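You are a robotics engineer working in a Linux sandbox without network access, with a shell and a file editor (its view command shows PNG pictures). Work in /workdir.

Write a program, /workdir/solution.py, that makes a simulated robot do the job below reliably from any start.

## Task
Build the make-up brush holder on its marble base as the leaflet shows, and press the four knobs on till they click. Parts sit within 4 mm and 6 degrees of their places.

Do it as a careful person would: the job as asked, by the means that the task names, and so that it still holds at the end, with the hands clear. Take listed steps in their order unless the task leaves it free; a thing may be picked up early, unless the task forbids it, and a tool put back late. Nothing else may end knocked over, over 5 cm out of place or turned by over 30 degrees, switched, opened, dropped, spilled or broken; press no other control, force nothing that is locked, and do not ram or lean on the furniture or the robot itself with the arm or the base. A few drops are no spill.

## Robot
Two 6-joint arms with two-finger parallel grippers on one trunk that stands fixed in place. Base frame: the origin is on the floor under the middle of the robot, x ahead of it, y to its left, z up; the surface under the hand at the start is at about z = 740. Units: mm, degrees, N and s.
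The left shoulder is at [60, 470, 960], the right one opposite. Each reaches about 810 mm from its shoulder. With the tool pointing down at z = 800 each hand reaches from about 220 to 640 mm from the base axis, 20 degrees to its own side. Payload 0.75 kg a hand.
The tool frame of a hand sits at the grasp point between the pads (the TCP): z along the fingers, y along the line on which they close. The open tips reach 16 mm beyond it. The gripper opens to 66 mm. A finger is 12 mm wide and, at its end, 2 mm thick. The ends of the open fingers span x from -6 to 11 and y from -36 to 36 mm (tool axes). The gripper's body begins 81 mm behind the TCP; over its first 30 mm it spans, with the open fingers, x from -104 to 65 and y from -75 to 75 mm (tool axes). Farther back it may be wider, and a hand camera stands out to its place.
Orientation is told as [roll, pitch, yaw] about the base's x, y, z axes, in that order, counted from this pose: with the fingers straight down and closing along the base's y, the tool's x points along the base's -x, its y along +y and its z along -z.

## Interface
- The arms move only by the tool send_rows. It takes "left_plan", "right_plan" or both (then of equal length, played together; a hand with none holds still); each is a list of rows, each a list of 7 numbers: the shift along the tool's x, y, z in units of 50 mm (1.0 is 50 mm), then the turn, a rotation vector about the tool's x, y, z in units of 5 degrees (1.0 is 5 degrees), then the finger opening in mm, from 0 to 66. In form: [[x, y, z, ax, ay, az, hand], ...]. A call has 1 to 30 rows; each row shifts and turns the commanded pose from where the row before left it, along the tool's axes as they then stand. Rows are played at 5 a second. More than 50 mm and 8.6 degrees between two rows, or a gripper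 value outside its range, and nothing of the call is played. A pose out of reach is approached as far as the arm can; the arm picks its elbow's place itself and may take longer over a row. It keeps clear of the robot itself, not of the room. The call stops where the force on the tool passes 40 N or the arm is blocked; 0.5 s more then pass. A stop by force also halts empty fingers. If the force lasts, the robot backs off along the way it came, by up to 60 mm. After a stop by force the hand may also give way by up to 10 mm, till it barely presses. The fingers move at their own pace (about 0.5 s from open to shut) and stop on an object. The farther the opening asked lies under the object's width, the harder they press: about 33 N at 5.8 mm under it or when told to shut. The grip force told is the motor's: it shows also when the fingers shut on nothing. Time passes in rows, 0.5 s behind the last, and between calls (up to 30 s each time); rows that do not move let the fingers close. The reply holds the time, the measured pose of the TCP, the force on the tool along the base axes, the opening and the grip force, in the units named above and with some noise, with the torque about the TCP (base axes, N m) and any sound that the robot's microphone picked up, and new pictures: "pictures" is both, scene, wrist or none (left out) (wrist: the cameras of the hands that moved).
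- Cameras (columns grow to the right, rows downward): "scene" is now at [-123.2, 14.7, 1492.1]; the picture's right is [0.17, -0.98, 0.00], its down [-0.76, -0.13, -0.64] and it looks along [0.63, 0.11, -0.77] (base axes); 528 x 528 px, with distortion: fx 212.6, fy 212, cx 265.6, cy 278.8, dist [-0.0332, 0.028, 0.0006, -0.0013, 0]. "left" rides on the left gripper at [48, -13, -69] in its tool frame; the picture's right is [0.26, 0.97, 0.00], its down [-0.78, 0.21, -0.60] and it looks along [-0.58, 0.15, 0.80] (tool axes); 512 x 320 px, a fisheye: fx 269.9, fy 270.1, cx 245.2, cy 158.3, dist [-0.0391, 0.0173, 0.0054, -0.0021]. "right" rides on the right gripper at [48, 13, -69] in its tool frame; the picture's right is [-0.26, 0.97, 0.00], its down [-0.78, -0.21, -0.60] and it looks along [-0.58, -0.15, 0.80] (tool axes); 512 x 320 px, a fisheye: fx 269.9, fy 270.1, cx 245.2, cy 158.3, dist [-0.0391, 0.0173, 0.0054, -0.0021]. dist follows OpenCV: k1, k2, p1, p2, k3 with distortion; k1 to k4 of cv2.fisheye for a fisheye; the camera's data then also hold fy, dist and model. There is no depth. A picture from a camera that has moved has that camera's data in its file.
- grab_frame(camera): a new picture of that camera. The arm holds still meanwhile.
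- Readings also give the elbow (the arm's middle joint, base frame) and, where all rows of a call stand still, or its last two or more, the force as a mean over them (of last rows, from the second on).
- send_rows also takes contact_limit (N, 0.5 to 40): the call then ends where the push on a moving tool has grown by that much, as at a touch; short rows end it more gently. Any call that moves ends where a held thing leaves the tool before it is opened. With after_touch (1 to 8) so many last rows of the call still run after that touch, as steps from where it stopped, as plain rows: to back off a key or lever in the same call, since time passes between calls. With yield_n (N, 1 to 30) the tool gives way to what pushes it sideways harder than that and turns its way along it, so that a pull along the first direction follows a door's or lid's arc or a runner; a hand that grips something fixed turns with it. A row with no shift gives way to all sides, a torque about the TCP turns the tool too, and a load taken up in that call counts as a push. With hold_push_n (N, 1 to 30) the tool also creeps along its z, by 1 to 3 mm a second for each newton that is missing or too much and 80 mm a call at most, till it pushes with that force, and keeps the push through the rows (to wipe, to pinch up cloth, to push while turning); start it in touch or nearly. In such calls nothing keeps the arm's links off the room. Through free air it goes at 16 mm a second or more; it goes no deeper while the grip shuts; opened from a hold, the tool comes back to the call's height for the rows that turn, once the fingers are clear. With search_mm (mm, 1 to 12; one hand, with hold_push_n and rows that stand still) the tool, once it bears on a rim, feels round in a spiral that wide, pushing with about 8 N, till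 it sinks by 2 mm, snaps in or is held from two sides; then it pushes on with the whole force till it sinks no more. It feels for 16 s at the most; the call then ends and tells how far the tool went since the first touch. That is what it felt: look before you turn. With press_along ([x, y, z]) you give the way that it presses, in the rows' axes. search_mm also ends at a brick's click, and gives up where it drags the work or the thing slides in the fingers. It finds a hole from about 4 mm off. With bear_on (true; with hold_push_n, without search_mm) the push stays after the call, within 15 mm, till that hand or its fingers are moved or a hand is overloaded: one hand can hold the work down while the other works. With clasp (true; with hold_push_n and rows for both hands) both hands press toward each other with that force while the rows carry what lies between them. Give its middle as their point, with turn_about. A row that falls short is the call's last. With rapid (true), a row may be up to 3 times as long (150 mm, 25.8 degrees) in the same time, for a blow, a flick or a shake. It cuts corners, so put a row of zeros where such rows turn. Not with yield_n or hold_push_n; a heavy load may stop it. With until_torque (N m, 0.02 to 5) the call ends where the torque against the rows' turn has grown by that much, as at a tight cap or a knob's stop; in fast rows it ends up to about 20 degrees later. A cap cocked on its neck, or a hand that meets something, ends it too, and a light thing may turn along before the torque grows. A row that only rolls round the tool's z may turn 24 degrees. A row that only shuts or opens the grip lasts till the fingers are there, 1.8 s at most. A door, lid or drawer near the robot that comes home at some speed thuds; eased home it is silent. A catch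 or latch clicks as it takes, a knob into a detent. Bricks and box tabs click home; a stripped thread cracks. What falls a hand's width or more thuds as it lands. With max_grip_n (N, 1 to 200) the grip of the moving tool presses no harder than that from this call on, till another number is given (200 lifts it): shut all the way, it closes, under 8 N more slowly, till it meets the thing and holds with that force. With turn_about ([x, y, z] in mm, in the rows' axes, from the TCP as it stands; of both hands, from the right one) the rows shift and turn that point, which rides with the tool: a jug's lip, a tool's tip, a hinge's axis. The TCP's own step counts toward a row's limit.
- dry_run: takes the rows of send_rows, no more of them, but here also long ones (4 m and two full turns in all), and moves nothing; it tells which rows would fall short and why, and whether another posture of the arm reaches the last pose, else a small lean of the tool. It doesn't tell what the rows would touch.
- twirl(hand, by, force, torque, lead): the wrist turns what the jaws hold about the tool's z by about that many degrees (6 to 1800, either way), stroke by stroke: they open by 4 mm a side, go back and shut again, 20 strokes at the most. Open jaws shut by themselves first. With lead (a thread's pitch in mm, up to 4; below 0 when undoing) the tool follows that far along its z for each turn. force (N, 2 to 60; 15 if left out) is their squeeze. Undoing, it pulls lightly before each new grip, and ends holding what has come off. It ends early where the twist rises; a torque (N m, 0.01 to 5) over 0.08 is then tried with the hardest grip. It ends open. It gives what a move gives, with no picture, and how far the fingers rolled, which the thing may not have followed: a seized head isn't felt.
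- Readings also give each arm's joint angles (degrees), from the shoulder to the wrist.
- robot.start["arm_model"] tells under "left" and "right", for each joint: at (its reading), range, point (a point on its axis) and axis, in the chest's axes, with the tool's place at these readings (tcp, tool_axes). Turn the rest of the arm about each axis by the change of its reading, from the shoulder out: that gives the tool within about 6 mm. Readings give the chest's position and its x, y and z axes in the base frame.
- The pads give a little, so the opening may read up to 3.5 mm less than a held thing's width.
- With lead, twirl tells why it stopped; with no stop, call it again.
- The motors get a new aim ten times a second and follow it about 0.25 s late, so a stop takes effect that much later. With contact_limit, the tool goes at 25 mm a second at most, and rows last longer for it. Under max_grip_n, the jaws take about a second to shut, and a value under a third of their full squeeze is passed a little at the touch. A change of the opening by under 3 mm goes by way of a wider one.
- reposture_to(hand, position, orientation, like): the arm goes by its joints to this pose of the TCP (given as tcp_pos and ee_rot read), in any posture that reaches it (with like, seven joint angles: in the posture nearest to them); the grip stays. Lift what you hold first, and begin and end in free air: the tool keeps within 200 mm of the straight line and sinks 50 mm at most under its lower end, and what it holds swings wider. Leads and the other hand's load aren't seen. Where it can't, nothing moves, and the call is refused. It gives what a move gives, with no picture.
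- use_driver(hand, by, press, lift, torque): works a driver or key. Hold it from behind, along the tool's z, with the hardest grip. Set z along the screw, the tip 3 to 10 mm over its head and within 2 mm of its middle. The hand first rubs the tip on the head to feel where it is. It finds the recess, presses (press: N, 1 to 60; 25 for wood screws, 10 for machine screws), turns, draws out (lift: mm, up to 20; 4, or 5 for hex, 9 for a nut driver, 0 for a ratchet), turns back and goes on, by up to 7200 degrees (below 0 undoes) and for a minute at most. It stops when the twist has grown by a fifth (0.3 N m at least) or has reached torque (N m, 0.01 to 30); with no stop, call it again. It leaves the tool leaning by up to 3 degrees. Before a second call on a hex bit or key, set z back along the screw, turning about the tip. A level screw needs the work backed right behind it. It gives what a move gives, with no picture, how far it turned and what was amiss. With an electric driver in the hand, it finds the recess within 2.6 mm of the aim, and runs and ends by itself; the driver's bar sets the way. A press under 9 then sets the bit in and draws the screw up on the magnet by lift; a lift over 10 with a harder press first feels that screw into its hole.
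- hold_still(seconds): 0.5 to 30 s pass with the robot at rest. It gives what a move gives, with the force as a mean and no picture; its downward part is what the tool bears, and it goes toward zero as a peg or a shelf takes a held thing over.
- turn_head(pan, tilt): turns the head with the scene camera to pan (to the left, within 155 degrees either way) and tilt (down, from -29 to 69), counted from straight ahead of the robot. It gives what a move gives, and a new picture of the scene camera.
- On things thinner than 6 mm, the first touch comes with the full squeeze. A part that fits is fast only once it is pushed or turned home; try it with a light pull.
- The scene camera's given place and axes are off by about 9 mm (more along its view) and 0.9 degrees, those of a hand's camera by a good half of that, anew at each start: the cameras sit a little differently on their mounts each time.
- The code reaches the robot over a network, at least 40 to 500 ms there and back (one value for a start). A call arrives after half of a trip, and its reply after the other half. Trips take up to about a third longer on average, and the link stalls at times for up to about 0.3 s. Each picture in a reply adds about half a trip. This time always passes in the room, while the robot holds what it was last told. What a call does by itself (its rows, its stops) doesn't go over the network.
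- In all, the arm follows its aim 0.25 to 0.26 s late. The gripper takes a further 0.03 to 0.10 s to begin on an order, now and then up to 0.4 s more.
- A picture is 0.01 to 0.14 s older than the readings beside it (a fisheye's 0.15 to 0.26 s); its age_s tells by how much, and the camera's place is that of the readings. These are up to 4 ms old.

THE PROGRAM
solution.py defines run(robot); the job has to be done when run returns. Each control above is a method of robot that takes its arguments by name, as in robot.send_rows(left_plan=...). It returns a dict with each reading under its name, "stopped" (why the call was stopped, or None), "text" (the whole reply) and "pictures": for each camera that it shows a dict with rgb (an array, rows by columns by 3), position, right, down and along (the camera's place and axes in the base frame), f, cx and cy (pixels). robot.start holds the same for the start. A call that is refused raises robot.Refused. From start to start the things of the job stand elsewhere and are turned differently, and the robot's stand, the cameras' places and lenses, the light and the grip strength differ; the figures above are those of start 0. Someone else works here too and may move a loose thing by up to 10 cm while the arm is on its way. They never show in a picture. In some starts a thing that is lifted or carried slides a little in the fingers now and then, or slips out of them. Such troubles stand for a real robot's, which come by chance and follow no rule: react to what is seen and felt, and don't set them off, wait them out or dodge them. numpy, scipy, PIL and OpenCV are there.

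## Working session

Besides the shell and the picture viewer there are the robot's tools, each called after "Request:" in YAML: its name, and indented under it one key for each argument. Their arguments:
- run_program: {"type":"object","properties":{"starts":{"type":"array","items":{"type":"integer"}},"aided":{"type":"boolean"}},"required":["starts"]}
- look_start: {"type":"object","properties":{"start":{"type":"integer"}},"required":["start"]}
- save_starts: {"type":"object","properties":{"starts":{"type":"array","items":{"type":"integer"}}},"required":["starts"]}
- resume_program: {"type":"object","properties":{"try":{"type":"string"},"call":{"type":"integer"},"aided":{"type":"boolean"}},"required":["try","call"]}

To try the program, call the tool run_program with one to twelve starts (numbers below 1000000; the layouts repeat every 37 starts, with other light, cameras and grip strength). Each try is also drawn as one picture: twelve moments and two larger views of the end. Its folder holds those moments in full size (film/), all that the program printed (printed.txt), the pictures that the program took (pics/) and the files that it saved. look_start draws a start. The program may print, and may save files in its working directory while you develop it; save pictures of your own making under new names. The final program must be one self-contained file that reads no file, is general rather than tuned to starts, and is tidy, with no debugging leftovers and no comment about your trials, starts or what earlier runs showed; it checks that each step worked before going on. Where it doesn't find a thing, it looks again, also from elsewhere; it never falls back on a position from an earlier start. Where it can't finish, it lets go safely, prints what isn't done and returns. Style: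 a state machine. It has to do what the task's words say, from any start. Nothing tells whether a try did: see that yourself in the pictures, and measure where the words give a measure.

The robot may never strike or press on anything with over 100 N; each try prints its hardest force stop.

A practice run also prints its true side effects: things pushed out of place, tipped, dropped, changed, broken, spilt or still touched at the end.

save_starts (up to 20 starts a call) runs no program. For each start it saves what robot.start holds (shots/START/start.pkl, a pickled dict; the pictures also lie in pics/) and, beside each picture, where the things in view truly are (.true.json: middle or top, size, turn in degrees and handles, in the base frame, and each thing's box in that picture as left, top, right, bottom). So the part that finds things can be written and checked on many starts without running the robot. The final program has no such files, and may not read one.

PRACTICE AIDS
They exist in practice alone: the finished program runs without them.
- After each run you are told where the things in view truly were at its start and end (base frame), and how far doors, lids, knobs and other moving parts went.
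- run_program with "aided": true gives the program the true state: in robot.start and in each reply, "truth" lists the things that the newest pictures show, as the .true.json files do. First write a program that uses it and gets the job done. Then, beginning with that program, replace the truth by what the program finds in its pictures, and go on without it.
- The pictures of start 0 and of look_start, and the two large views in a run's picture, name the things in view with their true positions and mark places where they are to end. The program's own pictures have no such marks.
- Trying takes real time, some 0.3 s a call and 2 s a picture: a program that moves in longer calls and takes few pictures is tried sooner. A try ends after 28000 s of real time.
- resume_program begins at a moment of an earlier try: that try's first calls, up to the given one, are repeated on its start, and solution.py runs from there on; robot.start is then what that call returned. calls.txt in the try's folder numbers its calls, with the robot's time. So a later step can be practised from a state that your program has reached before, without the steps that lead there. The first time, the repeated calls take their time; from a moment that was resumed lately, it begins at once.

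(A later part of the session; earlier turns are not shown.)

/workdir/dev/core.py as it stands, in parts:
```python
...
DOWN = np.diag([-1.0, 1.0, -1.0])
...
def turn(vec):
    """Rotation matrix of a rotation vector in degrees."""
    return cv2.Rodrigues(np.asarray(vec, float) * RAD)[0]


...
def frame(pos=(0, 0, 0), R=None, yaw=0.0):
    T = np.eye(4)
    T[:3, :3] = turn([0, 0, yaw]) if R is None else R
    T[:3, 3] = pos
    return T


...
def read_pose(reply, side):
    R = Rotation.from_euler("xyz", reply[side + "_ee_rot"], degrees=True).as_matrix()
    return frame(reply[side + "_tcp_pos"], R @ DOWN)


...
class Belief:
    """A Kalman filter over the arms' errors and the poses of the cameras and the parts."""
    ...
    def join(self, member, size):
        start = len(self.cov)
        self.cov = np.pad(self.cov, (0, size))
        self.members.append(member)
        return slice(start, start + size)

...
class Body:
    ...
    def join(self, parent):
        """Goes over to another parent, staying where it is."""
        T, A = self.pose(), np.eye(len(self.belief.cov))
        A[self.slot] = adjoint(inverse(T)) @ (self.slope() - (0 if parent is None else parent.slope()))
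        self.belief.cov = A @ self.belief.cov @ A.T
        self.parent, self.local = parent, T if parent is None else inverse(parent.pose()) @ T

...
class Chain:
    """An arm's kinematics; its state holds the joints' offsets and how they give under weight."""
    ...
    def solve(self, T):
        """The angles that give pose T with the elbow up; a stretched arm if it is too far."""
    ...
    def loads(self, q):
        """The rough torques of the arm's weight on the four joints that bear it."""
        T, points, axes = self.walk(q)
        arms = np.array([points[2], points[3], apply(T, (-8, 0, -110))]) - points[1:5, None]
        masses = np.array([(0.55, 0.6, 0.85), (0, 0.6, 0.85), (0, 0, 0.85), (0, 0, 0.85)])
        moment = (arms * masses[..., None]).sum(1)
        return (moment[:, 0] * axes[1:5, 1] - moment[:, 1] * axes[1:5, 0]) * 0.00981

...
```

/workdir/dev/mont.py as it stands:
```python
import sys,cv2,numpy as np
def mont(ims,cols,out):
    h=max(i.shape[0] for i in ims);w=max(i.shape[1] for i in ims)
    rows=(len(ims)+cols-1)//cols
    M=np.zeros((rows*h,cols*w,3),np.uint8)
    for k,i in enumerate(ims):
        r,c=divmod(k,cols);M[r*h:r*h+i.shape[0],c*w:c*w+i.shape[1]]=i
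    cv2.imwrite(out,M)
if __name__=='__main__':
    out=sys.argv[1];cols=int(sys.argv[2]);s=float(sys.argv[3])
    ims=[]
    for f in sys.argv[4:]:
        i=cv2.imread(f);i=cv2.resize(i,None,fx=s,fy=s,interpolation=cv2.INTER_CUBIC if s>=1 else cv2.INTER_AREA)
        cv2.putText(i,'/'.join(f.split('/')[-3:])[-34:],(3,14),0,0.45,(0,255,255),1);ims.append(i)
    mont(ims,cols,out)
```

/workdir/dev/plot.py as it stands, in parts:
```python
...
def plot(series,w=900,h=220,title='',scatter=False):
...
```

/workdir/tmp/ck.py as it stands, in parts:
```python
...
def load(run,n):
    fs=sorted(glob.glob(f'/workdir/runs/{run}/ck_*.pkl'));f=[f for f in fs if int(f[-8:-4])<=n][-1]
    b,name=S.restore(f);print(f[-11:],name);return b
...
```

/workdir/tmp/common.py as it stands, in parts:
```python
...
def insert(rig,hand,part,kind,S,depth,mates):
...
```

```bash
cd /workdir; awk '/== seat post 0/{n++} n==1' runs/019_start10/log.txt | grep -v "^  " | cut -c1-100 | head -90
```

```text
[119 171s] == seat post 0
[124 175s] hover [ 3.9 -0.3 16.2 -5.8 -6.1  0.3]
[125 177s] press [ 5.8 -1.7 15.1 -6.  -6.4  0.1]
[126 178s] press [ 2.2 -2.  15.  -5.9 -6.7 -0.3]
[127 179s] press [ 1.8 -2.1 14.8 -5.8 -6.7 -0.3]
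[128 179s] press [ 1.7 -2.2 14.7 -5.8 -6.7 -0.5]
[129 180s] press [ 1.5 -1.5 14.6 -5.3 -6.7 -0.4]
[130 181s] look [-0.3 -0.2 12.1 -5.4 -4.7  0.3] [0.5 0.4 0.5]
[130 181s] == seat post 1
[131 183s] press [-0.9 -0.6 12.2 -5.1 -4.5  0. ]
[136 187s] hover [ 1.9 -4.4 14.5 -6.1 -5.8 -0.2]
[137 188s] press [ 4.8 -4.5 16.5 -6.1 -6.5 -0.1]
[138 189s] press [ 4.1 -4.2 21.9 -6.2 -7.  -0. ]
[139 190s] press [ 3.1 -3.6 19.9 -6.2 -6.8 -0.3]
[140 191s] press [ 2.4 -3.  18.5 -6.1 -6.7  0.1]
[141 192s] press [ 0.5 -2.4 15.9 -5.9 -6.5  0. ]
[142 193s] look [-0.1  0.  15.1 -5.9 -6.4  0.9] [0.6 0.5 0.5]
[142 193s] == seat post 2
[147 198s] hover [ 3.7 -2.1 18.3  5.9 -6.   0.1]
[148 200s] press [ 5.8 -2.2 16.7  5.9 -6.7 -0. ]
[149 201s] press [ 3.2 -2.8 18.2  5.6 -6.9  0.3]
[150 201s] press [ 2.1 -3.4 18.1  5.6 -6.7 -0.1]
[151 202s] press [ 1.9 -3.3 17.6  5.6 -6.5 -0. ]
[152 203s] press [ 1.2 -3.7 17.2  5.4 -6.4  0.1]
[153 204s] look [-0.5 -2.2 17.5  5.8 -5.3  0.7] [0.5 0.6 0.5]
[153 204s] == seat post 3
[158 208s] hover [ 3.9 -1.1 16.8  5.8 -6.1 -0.2]
[159 210s] press [ 6.3 -0.5 15.9  5.9 -6.6 -0. ]
[160 211s] press [ 2.3 -0.1 16.1  5.9 -6.5  0.2]
[161 212s] press [ 1.3 -0.1 15.   5.9 -6.3 -0.1]
[162 212s] press [ 0.3 -0.2 14.7  5.7 -6.1  0.2]
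[163 213s] press [ 0.2 -0.2 14.5  5.7 -6.1  0.2]
[164 214s] look [-1.  -1.4 13.9  5.2 -4.5  0.5] [0.6 0.6 0.5]
[164 214s] == seat post 4
[169 218s] hover [ 1.9  5.  15.1  6.3 -6.1 -0.2]
[170 220s] press [ 2.4  4.8 14.9  6.5 -6.3 -0.2]
[171 221s] press [ 0.8  4.  15.5  6.2 -6.3 -0.4]
[172 222s] press [ 0.6  3.8 15.5  6.4 -6.4 -0.7]
[173 222s] press [ 0.4  3.6 15.2  6.3 -6.5 -0.6]
[174 223s] press [-1.   2.9 14.9  6.2 -6.1 -0.6]
[175 224s] look [-1.3 -2.  14.8  6.2 -5.7 -0.6] [0.6 0.6 0.5]
[175 224s] == seat post 5
[180 229s] hover [ 3.7  1.6 16.7 -5.6 -5.8  0.1]
[181 231s] press [ 8.4  0.5 15.3 -5.8 -6.7  0.1]
[182 232s] press [ 6.4  0.7 15.1 -5.7 -6.9 -0.1]
[183 232s] press [ 5.2  0.2 15.2 -5.7 -7.  -0.5]
[184 233s] press [ 3.5  1.3 14.5 -5.6 -6.5  0.1]
[185 234s] press [ 3.5  1.4 14.4 -5.6 -6.4 -0.1]
[186 235s] look [ 0.   0.3 12.1 -5.4 -3.9 -0.8] [0.6 0.6 0.5]
[186 235s] == seat post 6
[187 236s] press [-0.1  0.3 12.9 -5.5 -3.8 -1.1]
[192 240s] hover [ 5.  -0.  18.3 -5.7 -6.4 -0.2]
[193 242s] press [ 6.1 -0.3 15.1 -6.1 -6.6 -0.2]
[194 243s] press [ 3.7 -0.  17.5 -6.2 -6.7 -0. ]
[195 244s] press [ 3.1  0.3 17.  -6.3 -6.7  0. ]
[196 245s] press [ 2.   0.9 16.4 -6.1 -6.5  0.1]
[197 245s] press [ 1.5  1.2 16.  -6.2 -6.4  0.3]
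[198 246s] look [-0.1  0.8 15.  -5.7 -5.3 -0. ] [0.6 0.6 0.5]
[198 246s] == seat post 7
[203 250s] hover [ 3.9 -2.5 16.7 -6.  -6.2  0.2]
[204 252s] press [ 3.9 -2.6 12.1 -5.8 -6.2  0.2]
[205 253s] press [ 2.2 -4.  11.8 -6.2 -6.5 -0.4]
[206 254s] press [ 2.1 -4.  11.8 -6.3 -6.6 -0.3]
[207 254s] press [ 1.9 -4.  11.6 -6.1 -6.6 -0.2]
[208 255s] press [ 1.1 -3.6 11.3 -5.9 -6.4 -0.2]
[209 256s] look [-0.8 -1.1 11.3 -5.5 -4.5  0.6] [0.6 0.6 0.6]
[209 256s] == seat post 8
[210 257s] press [ 0.9 -4.3 21.9 -5.9 -5.1  0.3]
[215 262s] hover [ 6.7 -7.  20.6 -6.4 -6.6  0.1]
[216 264s] press [10.7 -5.8 20.8 -6.2 -7.2 -0.1]
[217 265s] press [ 4.2  1.4 20.8 -5.7 -6.4 -0. ]
[218 266s] press [ 3.9  1.3 20.6 -5.8 -6.3 -0.1]
[219 267s] press [ 3.9  1.4 20.6 -5.8 -6.3  0. ]
[220 268s] press [ 3.1  2.2 20.2 -5.8 -6.1  0.5]
[221 268s] look [ 2.8  3.2 19.3 -5.7 -5.6  0.9] [0.7 0.7 0.7]
[221 268s] == seat post 9
[226 274s] hover [ 4.3  1.8 19.6  6.1 -6.5 -0.5]
[227 276s] press [ 5.   2.  19.6  6.2 -6.9 -0.4]
[228 276s] press [-0.7  2.8 19.7  5.9 -6.2  0.1]
[229 277s] press [-1.4  2.4 19.5  6.1 -6.2  0.1]
[230 278s] press [-1.4  0.4 18.8  6.3 -6.1 -0.8]
[231 279s] press [-1.8 -0.7 18.5  6.2 -6.1 -0.8]
[232 280s] look [-1.7 -0.3 17.3  6.4 -6.3 -0.7] [0.6 0.7 0.5]
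[232 280s] == seat post 10
[237 284s] hover [ 4.6  0.8 17.2  5.8 -6.2 -0.2]
[238 286s] press [ 7.8  1.2 17.   5.9 -6.9 -0.4]
[239 286s] press [ 2.5  2.5 17.4  5.6 -6.4  0.8]
[240 287s] press [ 2.2  2.2 17.3  5.8 -6.4  0.1]
[241 288s] press [ 2.4  1.2 17.   6.1 -6.5 -0.2]
[242 289s] press [ 1.2 -0.2 16.6  5.9 -6.3 -0.2]
```

```bash
cd /workdir; cat tmp/j.py; python tmp/j.py 019_start10 right 119 142 2>&1 | cut -c1-170; python - <<'E'
import pickle
L={e['n']:e for e in pickle.load(open('/workdir/runs/019_start10/log.pkl','rb'))}
for n in(125,137,138):print(L[n]['reply']['text'][-420:],'\n--')
E
```

```text
import sys,pickle;sys.path.insert(0,'dev')
from core import *
np.set_printoptions(precision=2,suppress=True,linewidth=200)
run,side,a,b=sys.argv[1],sys.argv[2],int(sys.argv[3]),int(sys.argv[4])
L=pickle.load(open(f'runs/{run}/log.pkl','rb'))
ch=Chain(Belief(),np.array([60,470*(1 if side=='left' else -1),960.]))
for e in L:
    if a<=e['n']<=b:
        q=ch.solve(read_pose(e['reply'],side));qa=ch.solve(e['aim'][side])
        print(e['n'],len(e['args'].get(side+'_plan',[])),'q',q,'aim-q',qa-q,'p',e['pose'][side][:3,3],'F',np.array(e['reply'][side+'_ft_force']))
119 1 q [ 59.14  47.97  60.06   5.77  47.96 -12.22] aim-q [ 0.07 -0.49 -0.05  0.3  -0.15 -0.27] p [369.89  81.29 841.72] F [0.5 0.5 3.3]
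120 3 q [61.73 45.75 66.92 -3.11 39.53 -5.3 ] aim-q [-0.08 -2.59  0.26 -0.47 -0.78 -0.03] p [362.2   82.64 835.11] F [ 8.  16.6 -5.5]
121 1 q [61.91 45.63 67.28 -3.89 39.03 -4.86] aim-q [-0.42 -2.45 -0.09  0.31 -0.28 -0.83] p [361.89  82.88 835.03] F [ 7.7 17.8 -4.4]
122 1 q [61.86 45.63 67.24 -3.69 39.08 -5.06] aim-q [-0.38 -1.96 -0.89  0.35 -0.32 -0.63] p [361.99  82.87 835.22] F [-2.9 -2.  -5.1]
123 1 q [61.81 45.6  67.28 -3.41 38.97 -5.4 ] aim-q [-0.33 -1.9  -0.83  0.07 -0.22 -0.29] p [361.99  83.07 835.42] F [-3.1 -4.6 -5. ]
124 1 q [61.75 45.57 67.24 -3.15 38.73 -5.8 ] aim-q [-0.26 -1.54 -0.88 -0.37  0.05  0.13] p [362.58  83.87 836.42] F [-2.5 -1.7 -3.6]
125 5 q [61.71 45.87 67.02 -3.48 38.34 -5.45] aim-q [-0.18 -0.18  0.12 -0.14 -0.39  0.17] p [364.26  84.89 835.23] F [-1.3  2.2  5.2]
126 1 q [61.66 44.94 68.92 -3.7  37.1  -4.81] aim-q [ 0.56 -2.16  0.13 -0.06  0.34  0.19] p [363.17  81.05 835.12] F [ 9.7 18.4 -6.4]
127 1 q [61.59 44.89 69.03 -3.49 37.05 -5.04] aim-q [ 0.89 -0.05  0.04  0.23  0.81  0.25] p [363.27  80.65 835.01] F [4.6 6.5 6.9]
128 1 q [61.57 44.9  69.03 -3.47 37.06 -4.89] aim-q [ 1.21 -0.04  0.01  0.52  0.94  0.26] p [363.38  80.55 834.91] F [-2.9 -7.8  4.4]
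129 1 q [61.43 44.87 69.05 -2.69 37.11 -5.47] aim-q [1.7  0.   0.11 0.1  1.05 0.8 ] p [363.18  80.33 834.88] F [-0.4 -5.2  3.3]
130 1 q [61.56 44.93 68.87 -3.16 37.52 -5.02] aim-q [ 1.57 -0.05  0.28  0.57  0.65  0.35] p [362.7   80.13 834.79] F [-2.6 -8.9  3.7]
131 2 q [61.44 44.9  68.83 -2.9  37.73 -4.99] aim-q [ 0.12 -2.77 -0.9  -0.17  0.5  -0.16] p [363.02  79.33 834.6 ] F [ 1.3  5.3 -8.9]
132 1 q [61.62 44.7  69.66 -4.05 36.04 -4.05] aim-q [-0.01 -2.79  0.11 -0.25 -0.3   0.08] p [363.78  80.51 834.45] F [ 8.  16.9 -5.4]
133 1 q [61.63 44.64 69.8  -4.14 35.85 -4.03] aim-q [-0.15 -2.73 -0.11 -0.15 -0.11 -0.26] p [363.77  80.52 834.55] F [ 4.9 11.4 -8.8]
134 1 q [61.55 44.6  69.7  -4.08 36.21 -4.  ] aim-q [-0.07 -2.69 -0.59 -0.14 -0.26 -0.3 ] p [364.3   79.71 835.05] F [ 1.1  6.6 -9.6]
135 1 q [61.54 44.45 70.05 -4.37 35.35 -4.06] aim-q [-0.   -2.54 -0.43  0.09  0.38 -0.26] p [365.27  80.45 835.88] F [  4.6  10.2 -10.1]
136 1 q [61.47 44.4  69.87 -4.4  35.9  -3.87] aim-q [ 0.08 -2.42 -1.    0.35  0.13 -0.42] p [365.81  79.43 836.68] F [  2.4   8.1 -10. ]
137 4 q [61.45 44.3  69.92 -4.3  35.23 -4.06] aim-q [ 0.11  0.16 -0.24  0.07 -0.31 -0.04] p [366.58  81.26 838.61] F [-4.3 -8.1  4. ]
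138 1 q [61.47 43.31 70.9  -4.34 34.74 -4.04] aim-q [ 0.73 -1.85  0.6  -0.21 -0.1   0.83] p [365.7   80.09 843.95] F [ 8.  14.9 -5.6]
139 2 q [61.6  43.44 71.   -4.77 34.74 -3.34] aim-q [0.87 0.06 0.54 0.71 0.32 0.13] p [364.9   79.7  841.95] F [-1.  -3.5  2.3]
140 1 q [61.52 43.46 71.18 -4.2  34.6  -4.21] aim-q [1.25 0.05 0.4  0.44 0.59 0.73] p [364.3   79.29 840.62] F [2.2 2.  3.6]
141 1 q [61.52 43.48 71.61 -4.1  34.39 -4.12] aim-q [1.6  0.05 0.02 0.68 0.96 0.92] p [363.31  77.99 838.  ] F [3.2 3.  2.4]
142 1 q [61.5  43.48 71.59 -3.92 34.52 -4.31] aim-q [1.63 0.05 0.05 0.5  0.83 1.11] p [363.12  77.78 837.89] F [2.4 1.4 0.8]
right_ft_force: [-1.3, 2.2, 5.2]
right_ft_torque: [-0.39, 0.34, -0.03]
right_width: 15.2
right_gripper_force: 31.9
right_joint angles: [61.7, 45.9, 0.0, 66.9, -3.4, 38.4, -5.5]
right_elbow: [182.0, -244.1, 1126.1]
right joints allow a turn about the tool's z of: [180.0, -170.0]
chest position: [-0.2, -0.1, 960.0]
chest axes: [[1.0, 0.0, 0.0001], [0.0, 1.0, 0.0001], [-0.0001, -0.0001, 1.0]]
head pan, tilt: [2.9, 58.8] 
--
 70.2]
right_ft_force: [-4.3, -8.1, 4.0]
right_ft_torque: [-0.38, 0.4, -0.04]
right_width: 15.2
right_gripper_force: 31.1
right_joint angles: [61.5, 44.3, 0.0, 69.8, -4.4, 35.4, -4.1]
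right_elbow: [179.9, -248.1, 1133.0]
right joints allow a turn about the tool's z of: [180.0, -170.0]
chest position: [-0.2, -0.1, 960.0]
chest axes: [[1.0, 0.0, 0.0001], [0.0, 1.0, 0.0], [-0.0001, 0.0, 1.0]]
head pan, tilt: [2.9, 58.8] 
--
-30.5, 70.3]
right_ft_force: [8.0, 14.9, -5.6]
right_ft_torque: [0.16, -0.02, -0.01]
right_width: 15.2
right_gripper_force: 31.3
right_joint angles: [61.5, 43.3, 0.0, 70.8, -4.3, 34.9, -4.1]
right_elbow: [178.9, -251.0, 1137.1]
right joints allow a turn about the tool's z of: [180.0, -170.0]
chest position: [-0.1, -0.1, 960.0]
chest axes: [[1.0, 0.0, 0.0], [0.0, 1.0, 0.0], [0.0, 0.0, 1.0]]
head pan, tilt: [2.9, 58.8] 
--
```

```bash
cd /workdir; cat > tmp/fr.py <<'E'
import sys,pickle,glob;sys.path.insert(0,'/workdir/dev')
from core import *
np.set_printoptions(precision=2,suppress=True,linewidth=200)
def track(run,side):
    L=pickle.load(open(f'/workdir/runs/{run}/log.pkl','rb'))
    ch=Chain(Belief(),np.array([60,470*(1 if side=='left' else -1),960.]))
    A=None;out=[];qp=None
    for e in L:
        q=ch.solve(read_pose(e['reply'],side));a=e['args'];pl=a.get(side+'_plan');txt=e['reply']['text'];path=[]
        if e['name']=='reposture_to' and a['hand']==side:
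            A=frame(a['position'],Rotation.from_euler('xyz',a['orientation'],degrees=True).as_matrix()@DOWN)
        elif pl and A is not None:
            path=[ch.solve(A)]
            for r in pl:A=A@frame(np.array(r[:3])*50,turn(np.array(r[3:6])*5));path.append(ch.solve(A))
            bad=bool(e['reply']['stopped']) or 'out of reach' in txt
            if bad:A=read_pose(e['reply'],side)
            out.append(dict(n=e['n'],q=q,dq=q-qp,c=ch.solve(A),path=np.array(path),loads=ch.loads(q),bad=bad,w=e['reply'][side+'_width'],open=pl[-1][6],F=e['reply'][side+'_ft_force']))
        qp=q
    return out
if __name__=='__main__':
    import matplotlib;matplotlib.use('Agg');import matplotlib.pyplot as P
E
python -c "import matplotlib" 2>&1; cat dev/plot.py | head -30; cat > tmp/t23.py <<'E'
from fr import *
for d in sorted(glob.glob('/workdir/runs/019_start*')):
  for side in('left','right'):
    D=track(d.split('/')[-1],side);row=[]
    nb=sum(x['bad'] for x in D)
    D=[x for x in D if not x['bad']]
    for j in range(6):
        X=[];Y=[]
        for x in D:
            p=x['path'][:,j];last=p[-1]-p[max(0,len(p)-4)]
            if abs(x['dq'][j])>0.3 and np.sign(last)==np.sign(x['dq'][j]) and x['open']>5:
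                s=np.sign(last);l=x['loads'][j-1] if 1<=j<=4 else 0
                X.append([1,l,s*(abs(l) if j==1 else 1)]);Y.append(x['c'][j]-x['q'][j])
        X,Y=np.array(X),np.array(Y);w=np.ones(len(Y))
        for _ in range(5):
            b=np.linalg.solve(X.T@(X*w[:,None])+np.diag([1e-3,1e-2,1e-6]),X.T@(w*Y));r=Y-X@b;w=1/(1+(r/0.15)**2)
        row.append('%5.2f %5.2f %5.3f ~%.2f'%(*b,1.48*np.median(abs(r))))
    print(d[-7:].split('t')[-1],side[0],nb,' | '.join(row))
E
cd tmp; python t23.py
```

```text
Traceback (most recent call last):
  File "<string>", line 1, in <module>
    import matplotlib
ModuleNotFoundError: No module named 'matplotlib'
import numpy as np,cv2
def plot(series,w=900,h=220,title='',scatter=False):
    im=np.full((h,w,3),255,np.uint8);cols=[(0,0,220),(0,150,0),(220,0,0),(0,140,220),(200,0,200),(100,100,0)]
    series=[(np.arange(len(s)),np.asarray(s,float)) if not isinstance(s,tuple) else (np.asarray(s[0],float),np.asarray(s[1],float)) for s in series]
    x0=min(np.nanmin(s[0]) for s in series);x1=max(np.nanmax(s[0]) for s in series)+1e-9;y0=min(np.nanmin(s[1]) for s in series);y1=max(np.nanmax(s[1]) for s in series)+1e-9
    X=lambda x:(50+(x-x0)/(x1-x0)*(w-60));Y=lambda y:(h-20-(y-y0)/(y1-y0)*(h-40))
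    def ticks(a,b):
        st=10**np.floor(np.log10((b-a)/3));st*=[m for m in (1,2,5,10) if (b-a)/(st*m)<9][0]
        return np.arange(np.ceil(a/st)*st,b,st)
    for t in ticks(y0,y1):cv2.line(im,(50,int(Y(t))),(w,int(Y(t))),(225,225,225));cv2.putText(im,'%g'%round(t,4),(2,int(Y(t))+4),0,0.4,(0,0,0))
    for t in ticks(x0,x1):cv2.line(im,(int(X(t)),10),(int(X(t)),h-20),(225,225,225));cv2.putText(im,'%g'%round(t,4),(int(X(t))-8,h-5),0,0.4,(0,0,0))
    for (x,y),c in zip(series,cols):
        m=np.isfinite(y);P=np.c_[X(x[m]),Y(y[m])].astype(np.int32)
        if not scatter:cv2.polylines(im,[P],False,c,1,cv2.LINE_AA)
        for p in P:cv2.circle(im,tuple(int(v) for v in p),2,c,-1)
    cv2.putText(im,title,(55,14),0,0.5,(0,0,0));return im
0 l 0  0.04  0.00 0.171 ~0.18 | -0.31 -0.13 0.136 ~0.24 | -0.18 -0.03 0.163 ~0.43 | -0.05 -0.97 0.136 ~0.12 |  0.02 -0.04 0.222 ~0.29 |  0.45  0.00 0.407 ~0.30
0 r 0  0.07  0.00 0.138 ~0.09 | -0.11 -0.14 0.102 ~0.10 | -0.50  0.04 0.454 ~0.28 |  0.01 -0.46 0.185 ~0.20 |  0.07 -0.87 0.154 ~0.26 |  0.08  0.00 0.235 ~0.29
1 l 0 -0.14  0.00 0.141 ~0.18 | -0.27 -0.15 0.109 ~0.18 |  0.24 -0.07 0.443 ~0.27 |  0.07 -0.13 0.110 ~0.16 | -0.10 -0.97 0.179 ~0.26 | -0.13  0.00 0.144 ~0.26
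1 r 0 -0.09  0.00 0.143 ~0.13 | -0.21 -0.15 0.108 ~0.11 |  0.77 -0.28 0.395 ~0.26 | -0.06 -0.73 0.091 ~0.18 |  0.10 -0.07 0.245 ~0.17 | -0.04  0.00 0.236 ~0.21
10 l 0 -0.07  0.00 0.196 ~0.16 | -0.34 -0.11 0.111 ~0.18 |  0.21 -0.14 0.426 ~0.21 | -0.09 -0.73 0.098 ~0.10 |  0.03  0.74 0.253 ~0.21 | -0.13  0.00 0.047 ~0.24
10 r 0  0.01  0.00 0.176 ~0.14 |  0.53 -0.22 0.118 ~0.28 |  0.03 -0.02 0.426 ~0.41 |  0.16 -1.14 0.103 ~0.20 | -0.44  0.11 0.061 ~0.38 | -0.05  0.00 0.173 ~0.31
11 l 0 -0.13  0.00 0.142 ~0.22 |  0.07 -0.14 0.106 ~0.12 | -0.04 -0.10 0.445 ~0.20 |  0.08 -0.32 0.066 ~0.23 | -0.08 -0.28 0.188 ~0.27 | -0.30  0.00 0.154 ~0.34
11 r 0 -0.09  0.00 0.052 ~0.15 |  0.26 -0.11 0.098 ~0.31 | -0.51 -0.17 0.467 ~0.59 |  0.19 -0.69 0.097 ~0.24 |  0.11  0.12 0.089 ~0.32 | -0.29  0.00 0.124 ~0.34
19 l 0 -0.00  0.00 0.157 ~0.13 |  0.37 -0.19 0.083 ~0.33 | -0.77 -0.01 0.467 ~0.56 |  0.23  0.41 0.232 ~0.20 |  0.23 -0.17 0.129 ~0.25 | -0.21  0.00 0.260 ~0.26
19 r 0  0.01  0.00 0.110 ~0.11 |  0.10 -0.14 0.115 ~0.23 | -0.28 -0.07 0.566 ~0.25 |  0.06 -0.66 0.126 ~0.17 | -0.09 -1.41 0.268 ~0.25 |  0.04  0.00 0.088 ~0.23
2 l 0  0.10  0.00 0.144 ~0.14 | -0.14 -0.15 0.111 ~0.17 |  1.54 -0.50 0.376 ~0.33 | -0.16 -0.22 0.188 ~0.13 | -0.04 -0.03 0.198 ~0.29 |  0.07  0.00 0.186 ~0.36
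2 r 0  0.12  0.00 0.097 ~0.10 | -0.10 -0.11 0.098 ~0.15 | -0.55 -0.02 0.405 ~0.14 | -0.08 -0.19 0.142 ~0.13 |  0.20  0.13 0.211 ~0.24 |  0.09  0.00 0.054 ~0.23
3 l 0 -0.06  0.00 0.135 ~0.14 |  0.03 -0.12 0.096 ~0.24 | -0.11 -0.17 0.434 ~0.24 |  0.13 -0.93 0.083 ~0.15 |  0.22 -0.76 0.258 ~0.20 | -0.17  0.00 0.042 ~0.26
3 r 1  0.09  0.00 0.148 ~0.08 |  0.29 -0.19 0.091 ~0.14 |  0.64 -0.23 0.412 ~0.27 | -0.03 -0.15 0.175 ~0.15 | -0.03 -0.34 0.359 ~0.23 |  0.13  0.00 0.160 ~0.20
4 l 0  0.11  0.00 0.068 ~0.24 |  0.29 -0.16 0.107 ~0.21 | -0.82  0.10 0.541 ~0.23 | -0.05 -0.26 0.127 ~0.18 | -0.21  0.10 0.233 ~0.36 | -0.20  0.00 0.114 ~0.37
4 r 0 -0.02  0.00 0.067 ~0.12 | -0.01 -0.15 0.113 ~0.23 |  0.00 -0.07 0.389 ~0.41 |  0.10 -0.71 0.192 ~0.15 | -0.14 -0.39 0.217 ~0.36 |  0.11  0.00 0.085 ~0.34
6 l 0 -0.14  0.00 0.041 ~0.13 |  0.26 -0.16 0.108 ~0.18 | -0.28 -0.12 0.385 ~0.31 |  0.02  0.44 0.025 ~0.08 |  0.20  1.23 0.269 ~0.28 | -0.10  0.00 0.111 ~0.30
6 r 0  0.06  0.00 0.134 ~0.11 |  0.14 -0.16 0.112 ~0.17 | -1.18  0.18 0.415 ~0.16 | -0.06 -0.76 0.229 ~0.15 | -0.05 -0.62 0.110 ~0.24 |  0.12  0.00 0.201 ~0.22
7 l 0  0.02  0.00 0.192 ~0.12 | -0.14 -0.13 0.101 ~0.15 | -0.03 -0.01 0.383 ~0.14 |  0.01 -0.64 0.096 ~0.13 | -0.25 -0.52 0.132 ~0.19 |  0.11  0.00 0.248 ~0.35
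7 r 0  0.00  0.00 0.172 ~0.10 |  0.05 -0.16 0.103 ~0.21 |  1.54 -0.41 0.370 ~0.28 |  0.05 -1.06 0.214 ~0.31 | -0.24 -0.13 0.239 ~0.25 |  0.15  0.00 0.170 ~0.37
8 l 0  0.01  0.00 0.143 ~0.09 | -0.04 -0.15 0.110 ~0.15 | -0.92  0.18 0.325 ~0.23 | -0.09 -0.75 0.131 ~0.17 | -0.06 -0.66 0.152 ~0.28 |  0.19  0.00 0.353 ~0.31
8 r 0 -0.11  0.00 0.093 ~0.11 | -0.17 -0.13 0.100 ~0.13 |  0.11 -0.10 0.358 ~0.27 |  0.04 -0.93 0.081 ~0.22 |  0.07 -0.27 0.323 ~0.22 |  0.07  0.00 0.136 ~0.22
9 l 0  0.12  0.00 0.140 ~0.13 | -0.22 -0.11 0.107 ~0.17 | -0.52 -0.03 0.393 ~0.30 | -0.14  0.90 0.123 ~0.23 |  0.22 -0.34 0.216 ~0.28 |  0.25  0.00 0.002 ~0.37
9 r 0 -0.02  0.00 0.093 ~0.09 |  0.15 -0.17 0.102 ~0.16 |  3.06 -0.80 0.452 ~0.40 |  0.04 -0.56 0.112 ~0.20 |  0.02 -0.70 0.257 ~0.22 | -0.03  0.00 0.169 ~0.26
```

```bash
cd /workdir/tmp; cat > t24.py <<'E'
from fr import *
from plot import plot
ims=[]
for run,side in(('019_start10','right'),('019_start11','right')):
    D=track(run,side)
    for j in(1,2,4):
        S=[[],[],[]]
        for x in D:
            p=x['path'][:,j];last=p[-1]-p[max(0,len(p)-4)]
            k=2 if abs(x['dq'][j])<0.12 else 0 if x['dq'][j]>0 else 1
            y=x['c'][j]-x['q'][j]+({1:.15*x['loads'][0],2:.1*x['loads'][1]}.get(j,0))
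            S[k].append((x['n'],y/(0.11*abs(x['loads'][0])) if j==1 else y))
        ims.append(plot([tuple(np.array(s).T) for s in S],1400,200,f'{run} j{j+1} red:+ green:- blue:still',True))
cv2.imwrite('m.png',np.vstack(ims))
E
python t24.py
```

```text
(no output)
```

View /workdir/tmp/m.png

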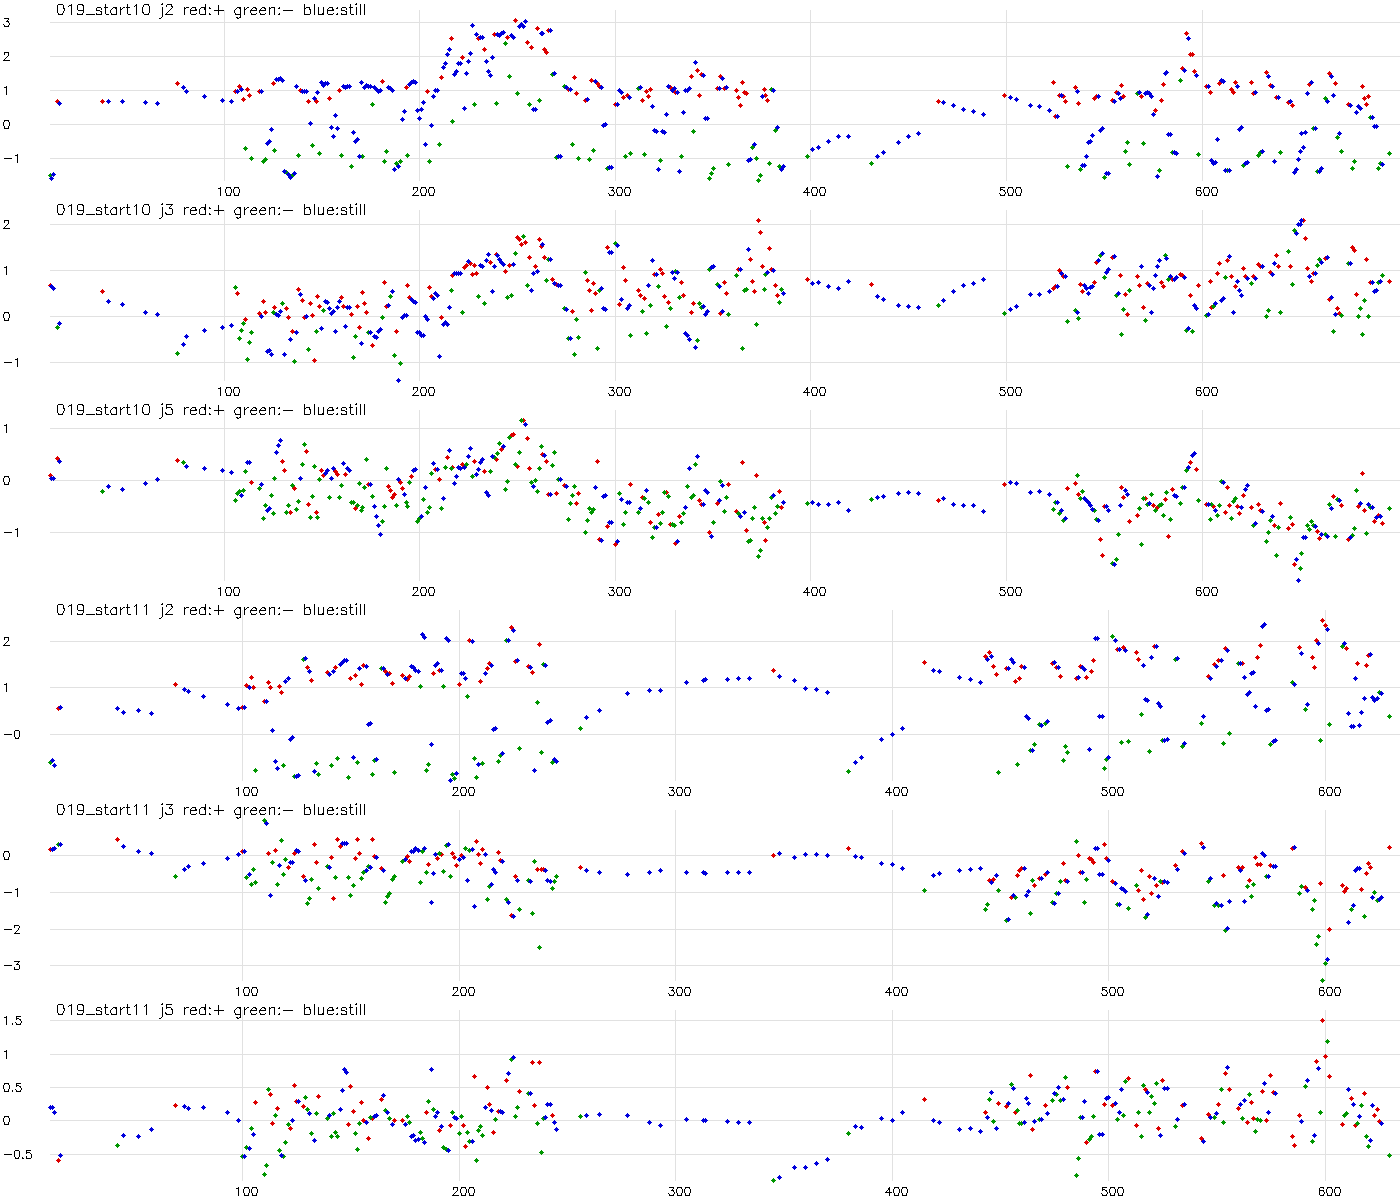

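```bash
cd /workdir; grep -B1 -E "^\[(119|130|142|221|232|243) .*look" runs/019_start10/log.txt | cut -c1-150; grep "pick post" runs/019_start10/log.txt
```

```text
       v31 marbl  l:0.82/25 r:0.69/3; post  l:0.61/12 r:0.50/12;
[119 171s] look [-0.4  0.3 21.5  0.2 -2.5  0.3] [0.4 0.3 0.6]
--
       v33 marbl  l:0.87/23 r!0.00/2; post  l:0.69/12 r:0.43/9;
[130 181s] look [-0.3 -0.2 12.1 -5.4 -4.7  0.3] [0.5 0.4 0.5]
--
       v35 marbl  l:0.79/24 r!0.00/0; post  l:0.63/12 r:0.41/8;
[142 193s] look [-0.1  0.  15.1 -5.9 -6.4  0.9] [0.6 0.5 0.5]
--
       v49 marbl  l:0.87/23 r!0.00/0; post  l:0.64/13 r!0.14/10 l:0.72/14 r!0.18/9 l:0.73/14 r!0.26/9;
[221 268s] look [ 2.8  3.2 19.3 -5.7 -5.6  0.9] [0.7 0.7 0.7]
--
       v51 marbl  l:0.86/24 r!0.00/0; post  l:0.54/12 r:0.53/10;
[232 280s] look [-1.7 -0.3 17.3  6.4 -6.3 -0.7] [0.6 0.7 0.5]
--
       v53 marbl  l:0.89/23 r!0.00/0; post  l:0.55/12 r:0.49/10;
[243 290s] look [-1.   0.2 17.1  6.4 -5.2  0. ] [0.6 0.7 0.5]
[104 143s] pick post right [541.2 -75.  752.2] tilt 25
[272 326s] pick post right [ 541.1 -131.2  752.3] tilt 25
[298 367s] pick post right [ 541.7 -187.1  752.5] tilt 0
[350 434s] pick post right [ 540.6 -243.6  752.5] tilt 0
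```

```bash
cd /workdir/runs/019_start10; python ../../dev/mont.py ../../tmp/m.png 2 0.8 v033.jpg v034.jpg v035.jpg v036.jpg v051.jpg v052.jpg
```

```text
(no output)
```

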